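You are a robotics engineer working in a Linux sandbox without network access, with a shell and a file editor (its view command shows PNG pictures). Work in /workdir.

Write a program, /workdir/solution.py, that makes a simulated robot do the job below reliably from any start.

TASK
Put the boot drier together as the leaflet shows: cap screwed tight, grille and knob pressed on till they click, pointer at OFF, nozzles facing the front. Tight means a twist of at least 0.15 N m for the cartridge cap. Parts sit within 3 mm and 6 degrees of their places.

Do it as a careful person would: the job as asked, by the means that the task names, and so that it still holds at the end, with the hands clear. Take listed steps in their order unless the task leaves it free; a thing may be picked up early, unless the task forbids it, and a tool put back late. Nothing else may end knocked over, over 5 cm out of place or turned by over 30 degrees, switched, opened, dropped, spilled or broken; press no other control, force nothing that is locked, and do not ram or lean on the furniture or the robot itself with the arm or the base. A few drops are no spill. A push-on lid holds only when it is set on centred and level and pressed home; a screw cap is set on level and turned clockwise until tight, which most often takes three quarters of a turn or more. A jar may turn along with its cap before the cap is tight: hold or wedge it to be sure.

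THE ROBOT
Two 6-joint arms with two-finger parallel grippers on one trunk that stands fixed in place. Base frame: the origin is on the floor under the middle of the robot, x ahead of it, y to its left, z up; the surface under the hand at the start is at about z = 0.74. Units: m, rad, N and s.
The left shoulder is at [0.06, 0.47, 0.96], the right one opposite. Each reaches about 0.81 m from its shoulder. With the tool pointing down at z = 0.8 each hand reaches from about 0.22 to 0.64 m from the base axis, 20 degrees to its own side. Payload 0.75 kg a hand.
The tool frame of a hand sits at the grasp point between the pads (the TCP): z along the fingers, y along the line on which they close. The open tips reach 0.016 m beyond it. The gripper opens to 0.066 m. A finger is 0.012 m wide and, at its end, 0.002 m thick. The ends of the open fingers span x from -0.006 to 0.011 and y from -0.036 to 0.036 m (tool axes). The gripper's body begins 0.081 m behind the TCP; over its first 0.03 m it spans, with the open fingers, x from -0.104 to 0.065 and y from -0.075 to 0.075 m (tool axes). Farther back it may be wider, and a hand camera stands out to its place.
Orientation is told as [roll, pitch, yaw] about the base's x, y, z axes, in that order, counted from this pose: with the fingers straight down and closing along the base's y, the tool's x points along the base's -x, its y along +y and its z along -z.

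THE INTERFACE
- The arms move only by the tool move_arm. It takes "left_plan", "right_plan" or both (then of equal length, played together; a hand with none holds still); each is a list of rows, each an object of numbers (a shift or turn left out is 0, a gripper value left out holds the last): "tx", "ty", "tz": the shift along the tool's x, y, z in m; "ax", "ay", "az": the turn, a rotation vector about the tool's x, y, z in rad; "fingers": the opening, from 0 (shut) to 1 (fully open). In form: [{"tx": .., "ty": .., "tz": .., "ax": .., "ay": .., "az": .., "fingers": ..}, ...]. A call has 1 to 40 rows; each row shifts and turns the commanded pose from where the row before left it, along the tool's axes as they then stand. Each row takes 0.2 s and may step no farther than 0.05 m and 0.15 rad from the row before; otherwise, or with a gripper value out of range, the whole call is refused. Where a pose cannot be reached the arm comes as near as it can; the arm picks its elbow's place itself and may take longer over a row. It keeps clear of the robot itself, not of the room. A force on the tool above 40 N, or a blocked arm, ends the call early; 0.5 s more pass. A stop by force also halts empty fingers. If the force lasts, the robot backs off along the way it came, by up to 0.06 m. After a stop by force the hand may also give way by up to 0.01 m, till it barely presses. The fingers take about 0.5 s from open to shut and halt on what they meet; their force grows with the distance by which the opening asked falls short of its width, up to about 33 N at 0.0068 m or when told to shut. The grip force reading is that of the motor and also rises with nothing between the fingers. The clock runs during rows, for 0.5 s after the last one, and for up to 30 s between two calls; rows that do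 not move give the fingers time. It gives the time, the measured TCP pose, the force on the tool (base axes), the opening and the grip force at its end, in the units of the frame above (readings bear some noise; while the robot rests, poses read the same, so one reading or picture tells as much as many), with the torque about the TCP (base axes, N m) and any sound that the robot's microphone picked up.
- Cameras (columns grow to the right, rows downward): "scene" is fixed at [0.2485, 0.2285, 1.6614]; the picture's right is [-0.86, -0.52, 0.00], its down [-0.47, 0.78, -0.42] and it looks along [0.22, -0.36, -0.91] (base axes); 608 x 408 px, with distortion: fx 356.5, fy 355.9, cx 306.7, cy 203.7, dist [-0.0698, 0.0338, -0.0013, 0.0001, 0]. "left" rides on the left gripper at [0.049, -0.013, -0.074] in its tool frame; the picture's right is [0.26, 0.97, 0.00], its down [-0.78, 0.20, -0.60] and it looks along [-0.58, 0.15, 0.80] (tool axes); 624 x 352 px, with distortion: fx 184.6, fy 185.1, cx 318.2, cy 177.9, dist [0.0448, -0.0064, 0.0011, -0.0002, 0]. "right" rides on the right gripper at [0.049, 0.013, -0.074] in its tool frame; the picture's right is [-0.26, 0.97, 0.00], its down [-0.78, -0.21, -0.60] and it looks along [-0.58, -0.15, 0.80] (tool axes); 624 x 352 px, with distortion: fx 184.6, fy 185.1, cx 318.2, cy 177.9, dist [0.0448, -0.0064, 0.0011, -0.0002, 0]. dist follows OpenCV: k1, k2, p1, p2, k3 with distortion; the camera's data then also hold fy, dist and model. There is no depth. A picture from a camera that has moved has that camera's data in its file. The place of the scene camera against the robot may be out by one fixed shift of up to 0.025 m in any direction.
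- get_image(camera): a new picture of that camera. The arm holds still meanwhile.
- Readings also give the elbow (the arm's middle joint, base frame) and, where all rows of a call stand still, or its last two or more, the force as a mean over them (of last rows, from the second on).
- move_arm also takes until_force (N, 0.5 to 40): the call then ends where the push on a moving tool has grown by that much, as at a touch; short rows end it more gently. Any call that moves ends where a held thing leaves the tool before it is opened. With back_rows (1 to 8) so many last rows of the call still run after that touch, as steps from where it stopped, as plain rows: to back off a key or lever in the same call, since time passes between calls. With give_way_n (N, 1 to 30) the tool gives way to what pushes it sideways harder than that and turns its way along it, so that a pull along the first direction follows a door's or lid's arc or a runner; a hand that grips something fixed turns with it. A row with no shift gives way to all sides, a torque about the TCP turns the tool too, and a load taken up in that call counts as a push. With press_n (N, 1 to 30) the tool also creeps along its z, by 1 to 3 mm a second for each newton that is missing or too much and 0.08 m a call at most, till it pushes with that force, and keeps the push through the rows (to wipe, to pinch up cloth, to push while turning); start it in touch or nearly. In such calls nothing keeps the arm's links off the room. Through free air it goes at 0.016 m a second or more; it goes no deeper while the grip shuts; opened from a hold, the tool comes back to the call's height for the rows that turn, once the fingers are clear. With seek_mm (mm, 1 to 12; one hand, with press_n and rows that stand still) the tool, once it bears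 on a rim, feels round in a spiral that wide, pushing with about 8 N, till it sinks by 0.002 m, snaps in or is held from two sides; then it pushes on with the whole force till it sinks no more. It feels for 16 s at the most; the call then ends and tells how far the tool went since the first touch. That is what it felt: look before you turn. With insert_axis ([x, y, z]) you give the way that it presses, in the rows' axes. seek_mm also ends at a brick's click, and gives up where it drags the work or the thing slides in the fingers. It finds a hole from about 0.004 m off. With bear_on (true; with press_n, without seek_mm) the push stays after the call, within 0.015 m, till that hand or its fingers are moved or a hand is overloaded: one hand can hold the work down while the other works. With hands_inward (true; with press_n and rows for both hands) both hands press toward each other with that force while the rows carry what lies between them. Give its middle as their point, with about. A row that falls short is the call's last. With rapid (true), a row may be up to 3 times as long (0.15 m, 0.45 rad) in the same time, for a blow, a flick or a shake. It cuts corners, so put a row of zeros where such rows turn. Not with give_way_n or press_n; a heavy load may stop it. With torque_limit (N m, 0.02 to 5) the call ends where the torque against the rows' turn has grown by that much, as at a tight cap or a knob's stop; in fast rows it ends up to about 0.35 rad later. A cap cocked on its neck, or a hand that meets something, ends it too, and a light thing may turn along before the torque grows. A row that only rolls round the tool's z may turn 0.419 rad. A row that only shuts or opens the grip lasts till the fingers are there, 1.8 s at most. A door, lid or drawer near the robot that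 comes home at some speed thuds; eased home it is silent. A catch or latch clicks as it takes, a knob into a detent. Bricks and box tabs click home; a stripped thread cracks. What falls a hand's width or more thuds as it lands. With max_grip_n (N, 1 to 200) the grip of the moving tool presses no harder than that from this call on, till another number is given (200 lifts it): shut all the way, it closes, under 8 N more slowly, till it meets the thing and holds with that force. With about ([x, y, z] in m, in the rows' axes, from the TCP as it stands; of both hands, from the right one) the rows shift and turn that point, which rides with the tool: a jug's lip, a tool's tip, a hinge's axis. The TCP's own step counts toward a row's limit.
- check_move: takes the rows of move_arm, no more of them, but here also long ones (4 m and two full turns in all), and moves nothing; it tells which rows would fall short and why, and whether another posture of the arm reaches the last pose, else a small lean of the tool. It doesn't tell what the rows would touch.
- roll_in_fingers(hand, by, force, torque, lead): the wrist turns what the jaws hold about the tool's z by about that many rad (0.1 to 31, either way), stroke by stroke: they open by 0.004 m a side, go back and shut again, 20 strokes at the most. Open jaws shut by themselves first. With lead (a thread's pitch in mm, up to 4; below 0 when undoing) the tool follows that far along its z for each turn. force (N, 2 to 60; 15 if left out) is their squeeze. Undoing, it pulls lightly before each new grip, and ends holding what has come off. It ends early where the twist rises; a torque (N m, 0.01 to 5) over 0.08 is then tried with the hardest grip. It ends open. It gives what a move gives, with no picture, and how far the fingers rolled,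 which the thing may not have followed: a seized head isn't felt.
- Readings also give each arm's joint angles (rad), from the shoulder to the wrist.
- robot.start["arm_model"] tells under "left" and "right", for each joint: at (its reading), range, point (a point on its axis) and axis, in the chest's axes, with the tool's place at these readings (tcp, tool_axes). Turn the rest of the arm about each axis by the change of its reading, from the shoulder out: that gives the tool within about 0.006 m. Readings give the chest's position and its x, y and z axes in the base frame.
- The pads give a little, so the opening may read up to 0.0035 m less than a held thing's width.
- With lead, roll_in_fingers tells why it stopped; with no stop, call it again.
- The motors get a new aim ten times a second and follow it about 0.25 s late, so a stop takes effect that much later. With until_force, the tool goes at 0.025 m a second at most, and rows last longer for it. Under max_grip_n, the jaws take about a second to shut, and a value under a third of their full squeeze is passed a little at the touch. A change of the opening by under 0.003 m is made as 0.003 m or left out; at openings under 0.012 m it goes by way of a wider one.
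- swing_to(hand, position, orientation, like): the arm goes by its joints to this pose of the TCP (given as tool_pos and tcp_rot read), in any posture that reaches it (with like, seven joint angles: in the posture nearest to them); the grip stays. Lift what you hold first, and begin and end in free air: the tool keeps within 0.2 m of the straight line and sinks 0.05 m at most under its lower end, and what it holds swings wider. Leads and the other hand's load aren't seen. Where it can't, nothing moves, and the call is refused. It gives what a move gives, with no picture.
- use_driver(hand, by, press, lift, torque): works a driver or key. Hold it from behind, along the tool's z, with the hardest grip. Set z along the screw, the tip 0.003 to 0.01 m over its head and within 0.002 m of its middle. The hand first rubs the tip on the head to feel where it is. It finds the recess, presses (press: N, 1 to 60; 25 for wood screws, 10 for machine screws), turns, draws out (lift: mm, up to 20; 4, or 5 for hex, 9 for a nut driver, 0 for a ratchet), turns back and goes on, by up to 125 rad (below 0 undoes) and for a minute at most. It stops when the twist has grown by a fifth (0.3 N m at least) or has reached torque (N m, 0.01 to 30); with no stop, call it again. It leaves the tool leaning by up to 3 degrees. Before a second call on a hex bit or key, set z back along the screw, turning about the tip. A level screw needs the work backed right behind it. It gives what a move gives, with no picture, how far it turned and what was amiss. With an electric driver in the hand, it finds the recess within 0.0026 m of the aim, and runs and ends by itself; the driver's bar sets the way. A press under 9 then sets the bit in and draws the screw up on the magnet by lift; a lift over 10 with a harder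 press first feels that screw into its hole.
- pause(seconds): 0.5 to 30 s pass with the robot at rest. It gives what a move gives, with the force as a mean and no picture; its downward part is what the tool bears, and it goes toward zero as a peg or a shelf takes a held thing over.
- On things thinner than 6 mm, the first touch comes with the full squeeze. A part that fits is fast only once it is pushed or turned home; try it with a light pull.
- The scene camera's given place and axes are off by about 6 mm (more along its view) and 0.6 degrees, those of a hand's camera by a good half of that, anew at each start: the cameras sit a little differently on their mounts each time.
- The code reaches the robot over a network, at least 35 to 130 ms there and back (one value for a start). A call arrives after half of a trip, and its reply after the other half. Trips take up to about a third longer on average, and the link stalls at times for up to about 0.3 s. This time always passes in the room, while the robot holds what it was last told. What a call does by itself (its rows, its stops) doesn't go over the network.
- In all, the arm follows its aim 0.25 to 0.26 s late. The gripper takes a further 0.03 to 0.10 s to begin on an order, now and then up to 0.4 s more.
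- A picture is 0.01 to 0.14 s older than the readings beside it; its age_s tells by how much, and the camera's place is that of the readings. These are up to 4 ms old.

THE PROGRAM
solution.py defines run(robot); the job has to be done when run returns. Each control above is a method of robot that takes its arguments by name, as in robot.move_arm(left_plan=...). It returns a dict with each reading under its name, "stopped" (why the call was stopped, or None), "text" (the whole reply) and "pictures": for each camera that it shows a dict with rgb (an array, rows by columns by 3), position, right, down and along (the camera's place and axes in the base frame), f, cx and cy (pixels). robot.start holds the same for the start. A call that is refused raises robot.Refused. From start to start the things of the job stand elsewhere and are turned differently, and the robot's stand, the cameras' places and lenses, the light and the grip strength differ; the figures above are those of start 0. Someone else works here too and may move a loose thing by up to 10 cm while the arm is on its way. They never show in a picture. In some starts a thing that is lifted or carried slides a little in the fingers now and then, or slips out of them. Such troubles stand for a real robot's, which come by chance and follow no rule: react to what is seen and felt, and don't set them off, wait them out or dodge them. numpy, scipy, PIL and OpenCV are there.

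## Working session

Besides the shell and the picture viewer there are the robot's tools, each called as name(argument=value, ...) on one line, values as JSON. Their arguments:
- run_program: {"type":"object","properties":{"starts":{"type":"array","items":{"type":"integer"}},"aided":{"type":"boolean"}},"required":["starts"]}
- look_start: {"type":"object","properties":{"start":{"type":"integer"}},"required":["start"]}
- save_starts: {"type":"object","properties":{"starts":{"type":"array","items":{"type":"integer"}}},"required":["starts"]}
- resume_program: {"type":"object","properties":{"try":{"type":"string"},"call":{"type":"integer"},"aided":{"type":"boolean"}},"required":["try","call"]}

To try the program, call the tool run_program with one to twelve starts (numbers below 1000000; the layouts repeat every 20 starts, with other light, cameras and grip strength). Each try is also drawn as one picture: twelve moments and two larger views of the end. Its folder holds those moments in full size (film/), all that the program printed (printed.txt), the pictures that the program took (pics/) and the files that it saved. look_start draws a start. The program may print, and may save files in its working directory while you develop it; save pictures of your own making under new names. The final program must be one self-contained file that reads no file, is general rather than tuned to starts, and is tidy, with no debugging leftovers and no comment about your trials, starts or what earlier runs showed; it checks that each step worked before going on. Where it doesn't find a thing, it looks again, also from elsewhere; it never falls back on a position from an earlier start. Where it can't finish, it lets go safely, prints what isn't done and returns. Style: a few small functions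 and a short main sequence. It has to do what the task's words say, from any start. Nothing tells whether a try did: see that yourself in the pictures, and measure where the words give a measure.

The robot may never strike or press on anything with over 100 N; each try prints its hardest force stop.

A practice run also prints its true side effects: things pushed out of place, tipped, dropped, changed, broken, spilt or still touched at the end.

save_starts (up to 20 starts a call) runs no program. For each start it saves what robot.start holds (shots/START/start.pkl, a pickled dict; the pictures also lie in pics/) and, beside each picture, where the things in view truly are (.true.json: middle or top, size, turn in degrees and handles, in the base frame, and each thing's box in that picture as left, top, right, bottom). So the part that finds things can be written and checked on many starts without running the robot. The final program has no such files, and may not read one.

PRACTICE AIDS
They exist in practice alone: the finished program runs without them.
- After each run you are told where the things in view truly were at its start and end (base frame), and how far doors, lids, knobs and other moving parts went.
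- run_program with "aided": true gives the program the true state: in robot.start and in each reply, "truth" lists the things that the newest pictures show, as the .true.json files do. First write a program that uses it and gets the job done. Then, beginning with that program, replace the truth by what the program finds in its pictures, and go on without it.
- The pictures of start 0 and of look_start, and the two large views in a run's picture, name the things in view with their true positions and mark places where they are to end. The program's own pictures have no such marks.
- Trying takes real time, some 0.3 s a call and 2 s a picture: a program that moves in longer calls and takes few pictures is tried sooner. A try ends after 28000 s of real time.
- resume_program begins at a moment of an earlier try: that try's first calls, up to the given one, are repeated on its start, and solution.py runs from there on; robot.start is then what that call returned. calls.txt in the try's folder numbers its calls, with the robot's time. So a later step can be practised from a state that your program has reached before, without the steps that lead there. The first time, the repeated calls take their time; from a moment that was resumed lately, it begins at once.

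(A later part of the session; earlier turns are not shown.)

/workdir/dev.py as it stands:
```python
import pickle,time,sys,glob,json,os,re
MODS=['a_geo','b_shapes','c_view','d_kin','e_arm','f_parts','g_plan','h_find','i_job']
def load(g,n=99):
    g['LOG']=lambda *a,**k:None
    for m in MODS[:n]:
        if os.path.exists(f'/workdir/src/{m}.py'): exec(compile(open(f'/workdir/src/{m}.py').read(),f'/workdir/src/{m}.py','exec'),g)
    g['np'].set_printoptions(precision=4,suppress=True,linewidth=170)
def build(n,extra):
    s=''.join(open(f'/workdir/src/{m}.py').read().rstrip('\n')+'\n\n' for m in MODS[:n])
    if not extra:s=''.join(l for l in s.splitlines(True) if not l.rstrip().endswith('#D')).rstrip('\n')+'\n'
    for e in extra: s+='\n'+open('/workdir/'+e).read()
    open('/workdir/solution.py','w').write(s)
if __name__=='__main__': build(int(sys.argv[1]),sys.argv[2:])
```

run_program(starts=[260,261,262,263,264,265,266,267,268,269])

```text
start 260: the program ran to its end; ended at 999 s after 477 calls; force stops 1, the hardest at 40 N; side effects: none; picture: runs/038_start260/film.png
truly, at the start (base frame, m): boot drier base middle [0.446, -0.02, 0.775], turned -89.0 degrees; pleated air filter middle [0.321, 0.188, 0.75], turned -82.0 degrees; scent cartridge middle [0.594, 0.187, 0.765], turned -43.0 degrees; drip catcher middle [0.43, -0.224, 0.749], turned -165.0 degrees; air duct middle [0.399, 0.251, 0.819], turned -130.0 degrees; shoe nozzle middle [0.507, 0.172, 0.774], turned -148.0 degrees; air duct middle [0.556, -0.335, 0.819], turned -178.0 degrees; shoe nozzle middle [0.519, -0.211, 0.774], turned -92.0 degrees; duct brace middle [0.587, -0.105, 0.747], turned -94.0 degrees; filter grille middle [0.418, 0.17, 0.747], turned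 -90.0 degrees; cartridge cap middle [0.578, 0.133, 0.753], turned -90.0 degrees; timer knob middle [0.338, -0.263, 0.75], turned -142.0 degrees; green lace strap middle [0.345, 0.337, 0.757], turned -90.0 degrees; white lace strap middle [0.385, 0.337, 0.757], turned -90.0 degrees; red lace strap middle [0.425, 0.337, 0.757], turned -90.0 degrees; blue lace strap middle [0.465, 0.337, 0.757], turned -90.0 degrees
truly, at the end (base frame, m): boot drier base middle [0.446, -0.021, 0.775], turned -89.0 degrees; pleated air filter middle [0.486, -0.021, 0.799], turned 91.0 degrees; drip catcher middle [0.406, -0.023, 0.802], turned -89.0 degrees; air duct middle [0.485, 0.06, 0.853], turned 91.0 degrees; shoe nozzle middle [0.483, 0.06, 0.947], turned -89.0 degrees; air duct middle [0.488, -0.1, 0.853], turned 91.0 degrees; shoe nozzle middle [0.486, -0.1, 0.947], turned -89.0 degrees; duct brace middle [0.486, -0.02, 0.906], turned -89.0 degrees; filter grille middle [0.486, -0.021, 0.808], turned 90.0 degrees; cartridge cap middle [0.404, 0.075, 0.814], turned 1.0 degrees; timer knob middle [0.404, -0.119, 0.811], turned -89.0 degrees; tongue of the washed left trainer middle [0.462, 0.452, 0.828], turned to -0.0 degrees (shut 0.0, open 50.0); red polish tin middle [0.335, -0.415, 0.748], turned -90.0 degrees; green lace strap middle [0.345, 0.337, 0.757], turned -90.0 degrees; white lace strap middle [0.385, 0.337, 0.757], turned -90.0 degrees; brown box left front ear middle [0.36, -0.517, 0.741], turned to -0.0 degrees (shut 90.0, open 0.0)
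truly, parts that move: tongue of the washed left trainer turns from 0 (shut) to 50 (open) degrees: -0 at the start, -0 to -0 on the way, -0 at the end; brown box left front ear turns from 90 (shut) to 0 (open) degrees: -0 at the start, -0 to -0 on the way, -0 at the end; brown box left side turns from 90 (shut) to 0 (open) degrees: 0 at the start, 0 to 0 on the way, 0 at the end; brown box left back ear turns from 90 (shut) to 0 (open) degrees: 0 at the start, 0 to 0 on the way, 0 at the end; brown box left lid wing turns from 90 (shut) to 0 (open) degrees: 0 at the start, 0 to 0 on the way, 0 at the end
Trying again: the brace is not in the fingers
The boot drier is put together.

start 261: the program ran to its end; ended at 794 s after 407 calls; force stops 0; side effects: none; picture: runs/038_start261/film.png
truly, at the start (base frame, m): boot drier base middle [0.37, 0.054, 0.775], turned -89.0 degrees; pleated air filter middle [0.234, 0.344, 0.75], turned 92.0 degrees; scent cartridge middle [0.544, 0.34, 0.765], turned -81.0 degrees; drip catcher middle [0.331, -0.175, 0.749], turned 108.0 degrees; air duct middle [0.337, 0.347, 0.819], turned -177.0 degrees; shoe nozzle middle [0.394, 0.246, 0.774], turned 135.0 degrees; air duct middle [0.508, -0.201, 0.819], turned -139.0 degrees; shoe nozzle middle [0.414, -0.163, 0.774], turned -84.0 degrees; duct brace middle [0.237, 0.164, 0.747], turned -87.0 degrees; filter grille middle [0.309, 0.254, 0.747], turned -76.0 degrees; cartridge cap middle [0.446, 0.335, 0.753], turned 159.0 degrees; timer knob middle [0.219, -0.152, 0.75], turned -174.0 degrees; leaflet middle [0.59, 0.089, 0.88], turned -85.0 degrees; suede brush middle [0.318, -0.315, 0.749], turned -90.0 degrees; spare laces middle [0.395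, -0.315, 0.748], turned -90.0 degrees; red polish tin middle [0.235, -0.315, 0.748], turned -90.0 degrees
truly, at the end (base frame, m): boot drier base middle [0.37, 0.054, 0.775], turned -89.0 degrees; pleated air filter middle [0.41, 0.054, 0.799], turned -89.0 degrees; drip catcher middle [0.33, 0.054, 0.802], turned -89.0 degrees; air duct middle [0.409, 0.134, 0.853], turned 91.0 degrees; shoe nozzle middle [0.407, 0.134, 0.947], turned -89.0 degrees; air duct middle [0.411, -0.026, 0.853], turned -89.0 degrees; shoe nozzle middle [0.409, -0.026, 0.947], turned -89.0 degrees; duct brace middle [0.411, 0.054, 0.906], turned 91.0 degrees; filter grille middle [0.41, 0.055, 0.808], turned 91.0 degrees; cartridge cap middle [0.328, 0.15, 0.814], turned 150.0 degrees; timer knob middle [0.327, -0.044, 0.811], turned -89.0 degrees; tongue of the washed left trainer middle [0.362, 0.552, 0.828], turned to -0.0 degrees (shut 0.0, open 50.0); green lace strap middle [0.245, 0.437, 0.757], turned -90.0 degrees; white lace strap middle [0.285, 0.437, 0.757], turned -90.0 degrees; red lace strap middle [0.325, 0.437, 0.757], turned -90.0 degrees; blue lace strap middle [0.365, 0.437, 0.757], turned -90.0 degrees
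truly, parts that move: tongue of the washed left trainer turns from 0 (shut) to 50 (open) degrees: -0 at the start, -0 to -0 on the way, -0 at the end; brown box left front ear turns from 90 (shut) to 0 (open) degrees: -0 at the start, -0 to -0 on the way, -0 at the end; brown box wall top turns from 90 (shut) to 0 (open) degrees: -0 at the start, -0 to -0 on the way, -0 at the end; brown box left back ear turns from 90 (shut) to 0 (open) degrees: 0 at the start, 0 to 0 on the way, 0 at the end; brown box left side turns from 90 (shut) to 0 (open) degrees: 0 at the start, 0 to 0 on the way, 0 at the end; brown box left lid wing turns from 90 (shut) to 0 (open) degrees: 0 at the start, 0 to 0 on the way, 0 at the end; brown box front wall turns from 90 (shut) to 0 (open) degrees: -0 at the start, -0 to -0 on the way, -0 at the end; brown box inner wall turns from 90 (shut) to 0 (open) degrees: 0 at the start, 0 to 0 on the way, 0 at the end
Trying again: the shoe nozzle is no longer where it was
The boot drier is put together.

start 262: the program ran to its end; ended at 1375 s after 741 calls; force stops 0; side effects: none; picture: runs/038_start262/film.png
truly, at the start (base frame, m): boot drier base middle [0.362, -0.017, 0.775], turned -90.0 degrees; pleated air filter middle [0.501, 0.029, 0.75], turned -121.0 degrees; scent cartridge middle [0.489, 0.247, 0.765], turned 166.0 degrees; drip catcher middle [0.318, -0.225, 0.749], turned -92.0 degrees; air duct middle [0.509, 0.148, 0.819], turned -87.0 degrees; shoe nozzle middle [0.428, 0.176, 0.774], turned -116.0 degrees; air duct middle [0.478, -0.326, 0.819], turned 53.0 degrees; shoe nozzle middle [0.394, -0.248, 0.774], turned -75.0 degrees; duct brace middle [0.235, 0.035, 0.747], turned -93.0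 degrees; filter grille middle [0.325, 0.205, 0.747], turned -99.0 degrees; cartridge cap middle [0.4, 0.243, 0.753], turned -90.0 degrees; timer knob middle [0.203, -0.23, 0.75], turned 74.0 degrees; red lace strap middle [0.325, 0.337, 0.757], turned -90.0 degrees; blue lace strap middle [0.365, 0.337, 0.757], turned -90.0 degrees; white lace strap middle [0.285, 0.337, 0.757], turned -90.0 degrees; yellow lace strap middle [0.405, 0.337, 0.757], turned -90.0 degrees
truly, at the end (base frame, m): boot drier base middle [0.362, -0.018, 0.775], turned -90.0 degrees; pleated air filter middle [0.403, -0.017, 0.799], turned -90.0 degrees; drip catcher middle [0.323, -0.017, 0.802], turned 90.0 degrees; air duct middle [0.509, 0.148, 0.819], turned -87.0 degrees; shoe nozzle middle [0.428, 0.176, 0.774], turned -116.0 degrees; air duct middle [0.478, -0.326, 0.819], turned 53.0 degrees; shoe nozzle middle [0.394, -0.248, 0.774], turned -75.0 degrees; duct brace middle [0.235, 0.035, 0.747], turned -93.0 degrees; filter grille middle [0.402, -0.018, 0.808], turned 90.0 degrees; cartridge cap middle [0.322, 0.079, 0.814], turned -56.0 degrees; timer knob middle [0.318, -0.115, 0.812], turned 28.0 degrees; tongue of the washed left trainer middle [0.362, 0.452, 0.828], turned to -0.0 degrees (shut 0.0, open 50.0); green lace strap middle [0.245, 0.337, 0.757], turned -90.0 degrees; white lace strap middle [0.285, 0.337, 0.757], turned -90.0 degrees; red polish tin middle [0.235, -0.415, 0.748], turned -90.0 degrees; suede brush middle [0.318, -0.415, 0.749], turned -90.0 degrees
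truly, parts that move: tongue of the washed left trainer turns from 0 (shut) to 50 (open) degrees: -0 at the start, -0 to -0 on the way, -0 at the end; brown box left front ear turns from 90 (shut) to 0 (open) degrees: -0 at the start, -0 to -0 on the way, -0 at the end
Trying again: the knob doesn't click
Trying again: the knob doesn't click
Trying again: the knob doesn't click
Trying again: the knob doesn't click
Trying again: the knob doesn't click
Trying again: the knob doesn't click
Trying again: the knob doesn't click
Trying again: the knob doesn't click
Trying again: the knob doesn't click
Trying again: the knob doesn't click
Trying again: the knob doesn't click
Trying again: the knob doesn't click
Stopped: the knob could not be fitted
Not done: knob, air duct, air duct, brace, shoe nozzle, shoe nozzle

start 263: the program ran to its end; ended at 873 s after 431 calls; force stops 0; side effects: none; picture: runs/038_start263/film.png
truly, at the start (base frame, m): boot drier base middle [0.428, 0.002, 0.775], turned -90.0 degrees; pleated air filter middle [0.259, 0.228, 0.75], turned -76.0 degrees; scent cartridge middle [0.258, 0.311, 0.765], turned 112.0 degrees; drip catcher middle [0.367, -0.223, 0.749], turned -84.0 degrees; air duct middle [0.561, 0.059, 0.819], turned 94.0 degrees; shoe nozzle middle [0.513, 0.197, 0.774], turned -104.0 degrees; air duct middle [0.553, -0.045, 0.819], turned 15.0 degrees; shoe nozzle middle [0.448, -0.201, 0.774], turned 70.0 degrees; duct brace middle [0.293, 0.028, 0.747], turned -96.0 degrees; filter grille middle [0.357, 0.196, 0.747], turned -103.0 degrees; cartridge cap middle [0.393, 0.279, 0.753], turned -100.0 degrees; timer knob middle [0.267, -0.201, 0.75], turned -153.0 degrees; red polish tin middle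 [0.285, -0.365, 0.748], turned -90.0 degrees; suede brush middle [0.368, -0.365, 0.749], turned -90.0 degrees; white lace strap middle [0.335, 0.387, 0.757], turned -90.0 degrees; red lace strap middle [0.375, 0.387, 0.757], turned -90.0 degrees
truly, at the end (base frame, m): boot drier base middle [0.429, 0.002, 0.775], turned -90.0 degrees; pleated air filter middle [0.469, 0.001, 0.799], turned 90.0 degrees; drip catcher middle [0.389, 0.002, 0.802], turned -90.0 degrees; air duct middle [0.469, 0.082, 0.853], turned 90.0 degrees; shoe nozzle middle [0.467, 0.082, 0.947], turned -90.0 degrees; air duct middle [0.469, -0.078, 0.853], turned 90.0 degrees; shoe nozzle middle [0.466, -0.078, 0.947], turned -90.0 degrees; duct brace middle [0.469, 0.002, 0.906], turned -90.0 degrees; filter grille middle [0.469, 0.001, 0.808], turned 90.0 degrees; cartridge cap middle [0.389, 0.099, 0.814], turned -112.0 degrees; timer knob middle [0.385, -0.095, 0.811], turned -88.0 degrees; tongue of the washed left trainer middle [0.412, 0.502, 0.828], turned to -0.0 degrees (shut 0.0, open 50.0); green lace strap middle [0.295, 0.387, 0.757], turned -90.0 degrees; white lace strap middle [0.335, 0.387, 0.757], turned -90.0 degrees; red polish tin middle [0.285, -0.365, 0.748], turned -90.0 degrees; brown box left front ear middle [0.31, -0.467, 0.741], turned to -0.0 degrees (shut 90.0, open 0.0)
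truly, parts that move: tongue of the washed left trainer turns from 0 (shut) to 50 (open) degrees: -0 at the start, -0 to -0 on the way, -0 at the end; brown box left front ear turns from 90 (shut) to 0 (open) degrees: -0 at the start, -0 to -0 on the way, -0 at the end; brown box left side turns from 90 (shut) to 0 (open) degrees: 0 at the start, 0 to 0 on the way, 0 at the end; brown box left lid wing turns from 90 (shut) to 0 (open) degrees: 0 at the start, 0 to 0 on the way, 0 at the end
Trying again: the grille doesn't sit right for pressing
The boot drier is put together.

start 264: the program ran to its end; ended at 819 s after 393 calls; force stops 0; side effects: none; picture: runs/038_start264/film.png
truly, at the start (base frame, m): boot drier base middle [0.415, 0.015, 0.775], turned -90.0 degrees; pleated air filter middle [0.552, 0.066, 0.75], turned 164.0 degrees; scent cartridge middle [0.289, 0.215, 0.765], turned -141.0 degrees; drip catcher middle [0.37, -0.236, 0.749], turned -71.0 degrees; air duct middle [0.549, 0.243, 0.819], turned -83.0 degrees; shoe nozzle middle [0.473, 0.215, 0.774], turned 166.0 degrees; air duct middle [0.518, -0.25, 0.819], turned 171.0 degrees; shoe nozzle middle [0.525, -0.167, 0.774], turned 148.0 degrees; duct brace middle [0.264, 0.034, 0.747], turned -86.0 degrees; filter grille middle [0.369, 0.253, 0.747], turned -100.0 degrees; cartridge cap middle [0.458, 0.295, 0.753], turned -92.0 degrees; timer knob middle [0.269, -0.192, 0.75], turned -173.0 degrees; suede brush middle [0.368, -0.365, 0.749], turned -90.0 degrees; spare laces middle [0.445, -0.365, 0.748], turned -90.0 degrees; red polish tin middle [0.285, -0.365, 0.748], turned -90.0 degrees; suede eraser middle [0.522, -0.365, 0.748], turned -90.0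 degrees
truly, at the end (base frame, m): boot drier base middle [0.415, 0.015, 0.775], turned -90.0 degrees; pleated air filter middle [0.455, 0.015, 0.799], turned 90.0 degrees; drip catcher middle [0.376, 0.015, 0.802], turned 90.0 degrees; air duct middle [0.456, 0.095, 0.853], turned -90.0 degrees; shoe nozzle middle [0.453, 0.095, 0.947], turned -90.0 degrees; air duct middle [0.456, -0.065, 0.853], turned -90.0 degrees; shoe nozzle middle [0.454, -0.064, 0.947], turned -89.0 degrees; duct brace middle [0.456, 0.015, 0.906], turned -90.0 degrees; filter grille middle [0.455, 0.015, 0.808], turned 90.0 degrees; cartridge cap middle [0.375, 0.112, 0.814], turned 105.0 degrees; timer knob middle [0.372, -0.082, 0.811], turned -88.0 degrees; tongue of the washed left trainer middle [0.411, 0.502, 0.828], turned to -0.0 degrees (shut 0.0, open 50.0); green lace strap middle [0.295, 0.387, 0.757], turned -90.0 degrees; white lace strap middle [0.335, 0.387, 0.757], turned -90.0 degrees; red polish tin middle [0.285, -0.365, 0.748], turned -90.0 degrees; red lace strap middle [0.375, 0.387, 0.757], turned -90.0 degrees
truly, parts that move: tongue of the washed left trainer turns from 0 (shut) to 50 (open) degrees: -0 at the start, -0 to -0 on the way, -0 at the end; brown box left front ear turns from 90 (shut) to 0 (open) degrees: -0 at the start, -0 to -0 on the way, -0 at the end; brown box left back ear turns from 90 (shut) to 0 (open) degrees: 0 at the start, 0 to 0 on the way, 0 at the end
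Trying again: the brace is no longer where it was
The boot drier is put together.

start 265: the program ran to its end; ended at 743 s after 374 calls; force stops 0; side effects: none; picture: runs/038_start265/film.png
truly, at the start (base frame, m): boot drier base middle [0.412, -0.001, 0.775], turned -87.0 degrees; pleated air filter middle [0.295, 0.224, 0.75], turned -82.0 degrees; scent cartridge middle [0.228, 0.195, 0.765], turned 17.0 degrees; drip catcher middle [0.364, -0.233, 0.749], turned -90.0 degrees; air duct middle [0.557, -0.121, 0.819], turned -175.0 degrees; shoe nozzle middle [0.45, 0.216, 0.774], turned -85.0 degrees; air duct middle [0.547, 0.106, 0.819], turned 97.0 degrees; shoe nozzle middle [0.443, -0.196, 0.774], turned -67.0 degrees; duct brace middle [0.277, 0.041, 0.747], turned -94.0 degrees; filter grille middle [0.375, 0.231, 0.747], turned -83.0 degrees; cartridge cap middle [0.465, 0.29, 0.753], turned -81.0 degrees; timer knob middle [0.292, -0.21, 0.75], turned -157.0 degrees; suede brush middle [0.368, -0.365, 0.749], turned -90.0 degrees; red polish tin middle [0.285, -0.365, 0.748], turned -90.0 degrees; spare laces middle [0.445, -0.365, 0.748], turned -90.0 degrees; leaflet middle [0.687, -0.008, 0.88], turned -89.0 degrees
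truly, at the end (base frame, m): boot drier base middle [0.412, 0.0, 0.775], turned -87.0 degrees; pleated air filter middle [0.451, 0.001, 0.799], turned 93.0 degrees; drip catcher middle [0.372, -0.002, 0.802], turned -87.0 degrees; air duct middle [0.456, -0.078, 0.853], turned -87.0 degrees; shoe nozzle middle [0.446, 0.081, 0.947], turned -87.0 degrees; air duct middle [0.448, 0.082, 0.853], turned 93.0 degrees; shoe nozzle middle [0.453, -0.078, 0.947], turned -87.0 degrees; duct brace middle [0.452, 0.001, 0.906], turned 93.0 degrees; filter grille middle [0.452, 0.002, 0.808], turned -88.0 degrees; cartridge cap middle [0.367, 0.094, 0.814], turned -77.0 degrees; timer knob middle [0.373, -0.1, 0.811], turned -89.0 degrees; tongue of the washed left trainer middle [0.411, 0.502, 0.828], turned to -0.0 degrees (shut 0.0, open 50.0); green lace strap middle [0.295, 0.387, 0.757], turned -90.0 degrees; white lace strap middle [0.335, 0.387, 0.757], turned -90.0 degrees; red polish tin middle [0.285, -0.365, 0.748], turned -90.0 degrees; red lace strap middle [0.375, 0.387, 0.757], turned -90.0 degrees
truly, parts that move: tongue of the washed left trainer turns from 0 (shut) to 50 (open) degrees: -0 at the start, -0 to -0 on the way, -0 at the end; brown box left side turns from 90 (shut) to 0 (open) degrees: 0 at the start, 0 to 0 on the way, 0 at the end; brown box left back ear turns from 90 (shut) to 0 (open) degrees: 0 at the start, 0 to 0 on the way, 0 at the end; brown box inner wall turns from 90 (shut) to 0 (open) degrees: 0 at the start, 0 to 0 on the way, 0 at the end
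The boot drier is put together.

start 266: the program ran to its end; ended at 786 s after 400 calls; force stops 0; side effects: none; picture: runs/038_start266/film.png
truly, at the start (base frame, m): boot drier base middle [0.368, 0.021, 0.775], turned -88.0 degrees; pleated air filter middle [0.214, 0.171, 0.75], turned -77.0 degrees; scent cartridge middle [0.504, 0.062, 0.765], turned 41.0 degrees; drip catcher middle [0.339, -0.225, 0.749], turned -89.0 degrees; air duct middle [0.303, 0.299, 0.819], turned 75.0 degrees; shoe nozzle middle [0.466, 0.21, 0.774], turned 174.0 degrees; air duct middle [0.507, -0.099, 0.819], turned 77.0 degrees; shoe nozzle middle [0.425, -0.199, 0.774], turned 53.0 degrees; duct brace middle [0.214, -0.007, 0.747], turned -95.0 degrees; filter grille middle [0.325, 0.211, 0.747], turned -175.0 degrees; cartridge cap middle [0.379, 0.289, 0.753], turned 11.0 degrees; timer knob middle [0.264, -0.157, 0.75], turned 84.0 degrees; red polish tin middle [0.235, -0.365, 0.748], turned -90.0 degrees; suede brush middle [0.318, -0.365, 0.749], turned -90.0 degrees; leaflet middle [0.634, 0.015, 0.88], turned -90.0 degrees; white lace strap middle [0.285, 0.387, 0.757], turned -90.0 degrees
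truly, at the end (base frame, m): boot drier base middle [0.367, 0.021, 0.775], turned -87.0 degrees; pleated air filter middle [0.407, 0.023, 0.799], turned 93.0 degrees; drip catcher middle [0.328, 0.02, 0.802], turned -87.0 degrees; air duct middle [0.404, 0.102, 0.853], turned -87.0 degrees; shoe nozzle middle [0.402, 0.102, 0.947], turned -89.0 degrees; air duct middle [0.411, -0.058, 0.853], turned 93.0 degrees; shoe nozzle middle [0.409, -0.058, 0.947], turned -87.0 degrees; duct brace middle [0.409, 0.022, 0.906], turned 93.0 degrees; filter grille middle [0.407, 0.023, 0.808], turned -88.0 degrees; cartridge cap middle [0.323, 0.116, 0.814], turned 14.0 degrees; timer knob middle [0.328, -0.078, 0.811], turned -86.0 degrees; green lace strap middle [0.245, 0.387, 0.757], turned -90.0 degrees; white lace strap middle [0.285, 0.387, 0.757], turned -90.0 degrees; red lace strap middle [0.325, 0.387, 0.757], turned -90.0 degrees; red polish tin middle [0.235, -0.365, 0.748], turned -90.0 degrees; suede brush middle [0.318, -0.365, 0.749], turned -90.0 degrees
truly, parts that move: tongue of the washed left trainer turns from 0 (shut) to 50 (open) degrees: -0 at the start, -0 to -0 on the way, -0 at the end; brown box left side turns from 90 (shut) to 0 (open) degrees: 0 at the start, 0 to 0 on the way, 0 at the end; brown box left back ear turns from 90 (shut) to 0 (open) degrees: 0 at the start, 0 to 0 on the way, 0 at the end
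The boot drier is put together.

start 267: the program ran to its end; ended at 835 s after 428 calls; force stops 0; side effects: none; picture: runs/038_start267/film.png
truly, at the start (base frame, m): boot drier base middle [0.464, -0.069, 0.775], turned -91.0 degrees; pleated air filter middle [0.32, 0.122, 0.75], turned -87.0 degrees; scent cartridge middle [0.558, 0.134, 0.765], turned 87.0 degrees; drip catcher middle [0.408, -0.304, 0.749], turned -97.0 degrees; air duct middle [0.601, 0.04, 0.819], turned 72.0 degrees; shoe nozzle middle [0.497, 0.113, 0.774], turned -111.0 degrees; air duct middle [0.589, -0.344, 0.819], turned 115.0 degrees; shoe nozzle middle [0.497, -0.312, 0.774], turned -56.0 degrees; duct brace middle [0.313, -0.115, 0.747], turned -82.0 degrees; filter grille middle [0.405, 0.137, 0.747], turned -106.0 degrees; cartridge cap middle [0.488, 0.188, 0.753], turned -77.0 degrees; timer knob middle [0.324, -0.289, 0.75], turned -137.0 degrees; green lace strap middle [0.345, 0.287, 0.757], turned -90.0 degrees; white lace strap middle [0.385, 0.287, 0.757], turned -90.0 degrees; red lace strap middle [0.425, 0.287, 0.757], turned -90.0 degrees; blue lace strap middle [0.465, 0.287, 0.757], turned -90.0 degrees
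truly, at the end (base frame, m): boot drier base middle [0.464, -0.068, 0.775], turned -91.0 degrees; pleated air filter middle [0.504, -0.068, 0.799], turned -90.0 degrees; drip catcher middle [0.425, -0.068, 0.802], turned -91.0 degrees; air duct middle [0.506, 0.012, 0.853], turned 89.0 degrees; shoe nozzle middle [0.503, 0.012, 0.947], turned -91.0 degrees; air duct middle [0.504, -0.148, 0.853], turned -91.0 degrees; shoe nozzle middle [0.501, -0.149, 0.947], turned -90.0 degrees; duct brace middle [0.504, -0.068, 0.906], turned 89.0 degrees; filter grille middle [0.504, -0.068, 0.808], turned -89.0 degrees; cartridge cap middle [0.426, 0.03, 0.814], turned -59.0 degrees; timer knob middle [0.419, -0.164, 0.811], turned -90.0 degrees; tongue of the washed left trainer middle [0.462, 0.402, 0.828], turned to -0.0 degrees (shut 0.0, open 50.0); red polish tin middle [0.335, -0.465, 0.748], turned -90.0 degrees; green lace strap middle [0.345, 0.287, 0.757], turned -90.0 degrees; white lace strap middle [0.385, 0.287, 0.757], turned -90.0 degrees; suede brush middle [0.418, -0.465, 0.749], turned -90.0 degrees
truly, parts that move: tongue of the washed left trainer turns from 0 (shut) to 50 (open) degrees: -0 at the start, -0 to -0 on the way, -0 at the end; brown box left front ear turns from 90 (shut) to 0 (open) degrees: -0 at the start, -0 to -0 on the way, -0 at the end; brown box left back ear turns from 90 (shut) to 0 (open) degrees: 0 at the start, 0 to 0 on the way, 0 at the end
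The boot drier is put together.

start 268: the program ran to its end; ended at 799 s after 380 calls; force stops 0; side effects: none; picture: runs/038_start268/film.png
truly, at the start (base frame, m): boot drier base middle [0.365, -0.035, 0.775], turned -90.0 degrees; pleated air filter middle [0.209, 0.204, 0.75], turned -101.0 degrees; scent cartridge middle [0.545, 0.235, 0.765], turned 107.0 degrees; drip catcher middle [0.322, -0.239, 0.749], turned 130.0 degrees; air duct middle [0.503, -0.08, 0.819], turned 164.0 degrees; shoe nozzle middle [0.466, 0.153, 0.774], turned 92.0 degrees; air duct middle [0.495, -0.206, 0.819], turned -166.0 degrees; shoe nozzle middle [0.421, -0.256, 0.774], turned -22.0 degrees; duct brace middle [0.206, -0.059, 0.747], turned -91.0 degrees; filter grille middle [0.325, 0.194, 0.747], turned -90.0 degrees; cartridge cap middle [0.409, 0.235, 0.753], turned -76.0 degrees; timer knob middle [0.203, -0.258, 0.75], turned -133.0 degrees; spare laces middle [0.395, -0.415, 0.748], turned -90.0 degrees; suede eraser middle [0.472, -0.415, 0.748], turned -90.0 degrees; suede brush middle [0.318, -0.415, 0.749], turned -90.0 degrees; brown box left back ear middle [0.433, -0.517, 0.741], turned to 0.0 degrees (shut 90.0, open 0.0)
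truly, at the end (base frame, m): boot drier base middle [0.365, -0.035, 0.775], turned -90.0 degrees; pleated air filter middle [0.405, -0.036, 0.799], turned 90.0 degrees; drip catcher middle [0.325, -0.035, 0.802], turned -90.0 degrees; air duct middle [0.405, 0.045, 0.853], turned -90.0 degrees; shoe nozzle middle [0.403, 0.045, 0.947], turned -90.0 degrees; air duct middle [0.405, -0.116, 0.853], turned -90.0 degrees; shoe nozzle middle [0.403, -0.115, 0.947], turned -90.0 degrees; duct brace middle [0.406, -0.035, 0.906], turned 90.0 degrees; filter grille middle [0.405, -0.035, 0.808], turned 89.0 degrees; cartridge cap middle [0.325, 0.062, 0.814], turned -86.0 degrees; timer knob middle [0.321, -0.132, 0.811], turned -90.0 degrees; tongue of the washed left trainer middle [0.362, 0.452, 0.828], turned to -0.0 degrees (shut 0.0, open 50.0); green lace strap middle [0.245, 0.337, 0.757], turned -90.0 degrees; white lace strap middle [0.285, 0.337, 0.757], turned -90.0 degrees; red polish tin middle [0.235, -0.415, 0.748], turned -90.0 degrees; red lace strap middle [0.325, 0.337, 0.757], turned -90.0 degrees
truly, parts that move: brown box left back ear turns from 90 (shut) to 0 (open) degrees: 0 at the start, 0 to 0 on the way, 0 at the end; tongue of the washed left trainer turns from 0 (shut) to 50 (open) degrees: -0 at the start, -0 to -0 on the way, -0 at the end; brown box left front ear turns from 90 (shut) to 0 (open) degrees: -0 at the start, -0 to -0 on the way, -0 at the end
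Trying again: the brace is no longer where it was
The boot drier is put together.

start 269: the program ran to its end; ended at 753 s after 382 calls; force stops 0; side effects: none; picture: runs/038_start269/film.png
truly, at the start (base frame, m): boot drier base middle [0.462, 0.07, 0.775], turned -91.0 degrees; pleated air filter middle [0.336, 0.29, 0.75], turned -90.0 degrees; scent cartridge middle [0.588, 0.16, 0.765], turned -48.0 degrees; drip catcher middle [0.4, -0.22, 0.749], turned -16.0 degrees; air duct middle [0.596, 0.028, 0.819], turned 120.0 degrees; shoe nozzle middle [0.511, 0.272, 0.774], turned -130.0 degrees; air duct middle [0.562, -0.243, 0.819], turned -3.0 degrees; shoe nozzle middle [0.516, -0.115, 0.774], turned -51.0 degrees; duct brace middle [0.326, 0.04, 0.747], turned -84.0 degrees; filter grille middle [0.404, 0.279, 0.747], turned -96.0 degrees; cartridge cap middle [0.5, 0.343, 0.753], turned -90.0 degrees; timer knob middle [0.431, -0.127, 0.75], turned -43.0 degrees; red polish tin middle [0.335, -0.315, 0.748], turned -90.0 degrees; suede brush middle [0.418, -0.315, 0.749], turned -90.0 degrees; spare laces middle [0.495, -0.315, 0.748], turned -90.0 degrees; brown box left front ear middle [0.36, -0.417, 0.741], turned to -0.0 degrees (shut 90.0, open 0.0)
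truly, at the end (base frame, m): boot drier base middle [0.462, 0.071, 0.775], turned -91.0 degrees; pleated air filter middle [0.502, 0.07, 0.799], turned 89.0 degrees; drip catcher middle [0.422, 0.072, 0.802], turned 89.0 degrees; air duct middle [0.503, 0.15, 0.853], turned 89.0 degrees; shoe nozzle middle [0.5, 0.15, 0.947], turned -90.0 degrees; air duct middle [0.501, -0.01, 0.853], turned -91.0 degrees; shoe nozzle middle [0.499, -0.011, 0.947], turned -91.0 degrees; duct brace middle [0.502, 0.069, 0.906], turned -91.0 degrees; filter grille middle [0.502, 0.07, 0.808], turned 89.0 degrees; cartridge cap middle [0.423, 0.168, 0.814], turned -82.0 degrees; timer knob middle [0.417, -0.026, 0.811], turned -89.0 degrees; green lace strap middle [0.345, 0.437, 0.757], turned -90.0 degrees; tongue of the washed left trainer middle [0.462, 0.552, 0.828], turned to -0.0 degrees (shut 0.0, open 50.0); white lace strap middle [0.385, 0.437, 0.757], turned -90.0 degrees; brown box left front ear middle [0.36, -0.417, 0.741], turned to -0.0 degrees (shut 90.0, open 0.0); red polish tin middle [0.335, -0.315, 0.748], turned -90.0 degrees
truly, parts that move: brown box left front ear turns from 90 (shut) to 0 (open) degrees: -0 at the start, -0 to -0 on the way, -0 at the end; tongue of the washed left trainer turns from 0 (shut) to 50 (open) degrees: -0 at the start, -0 to -0 on the way, -0 at the end; brown box inner wall turns from 90 (shut) to 0 (open) degrees: 0 at the start, 0 to 0 on the way, 0 at the end; brown box left side turns from 90 (shut) to 0 (open) degrees: 0 at the start, 0 to 0 on the way, 0 at the end; brown box left back ear turns from 90 (shut) to 0 (open) degrees: 0 at the start, 0 to 0 on the way, 0 at the end
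The boot drier is put together.
```

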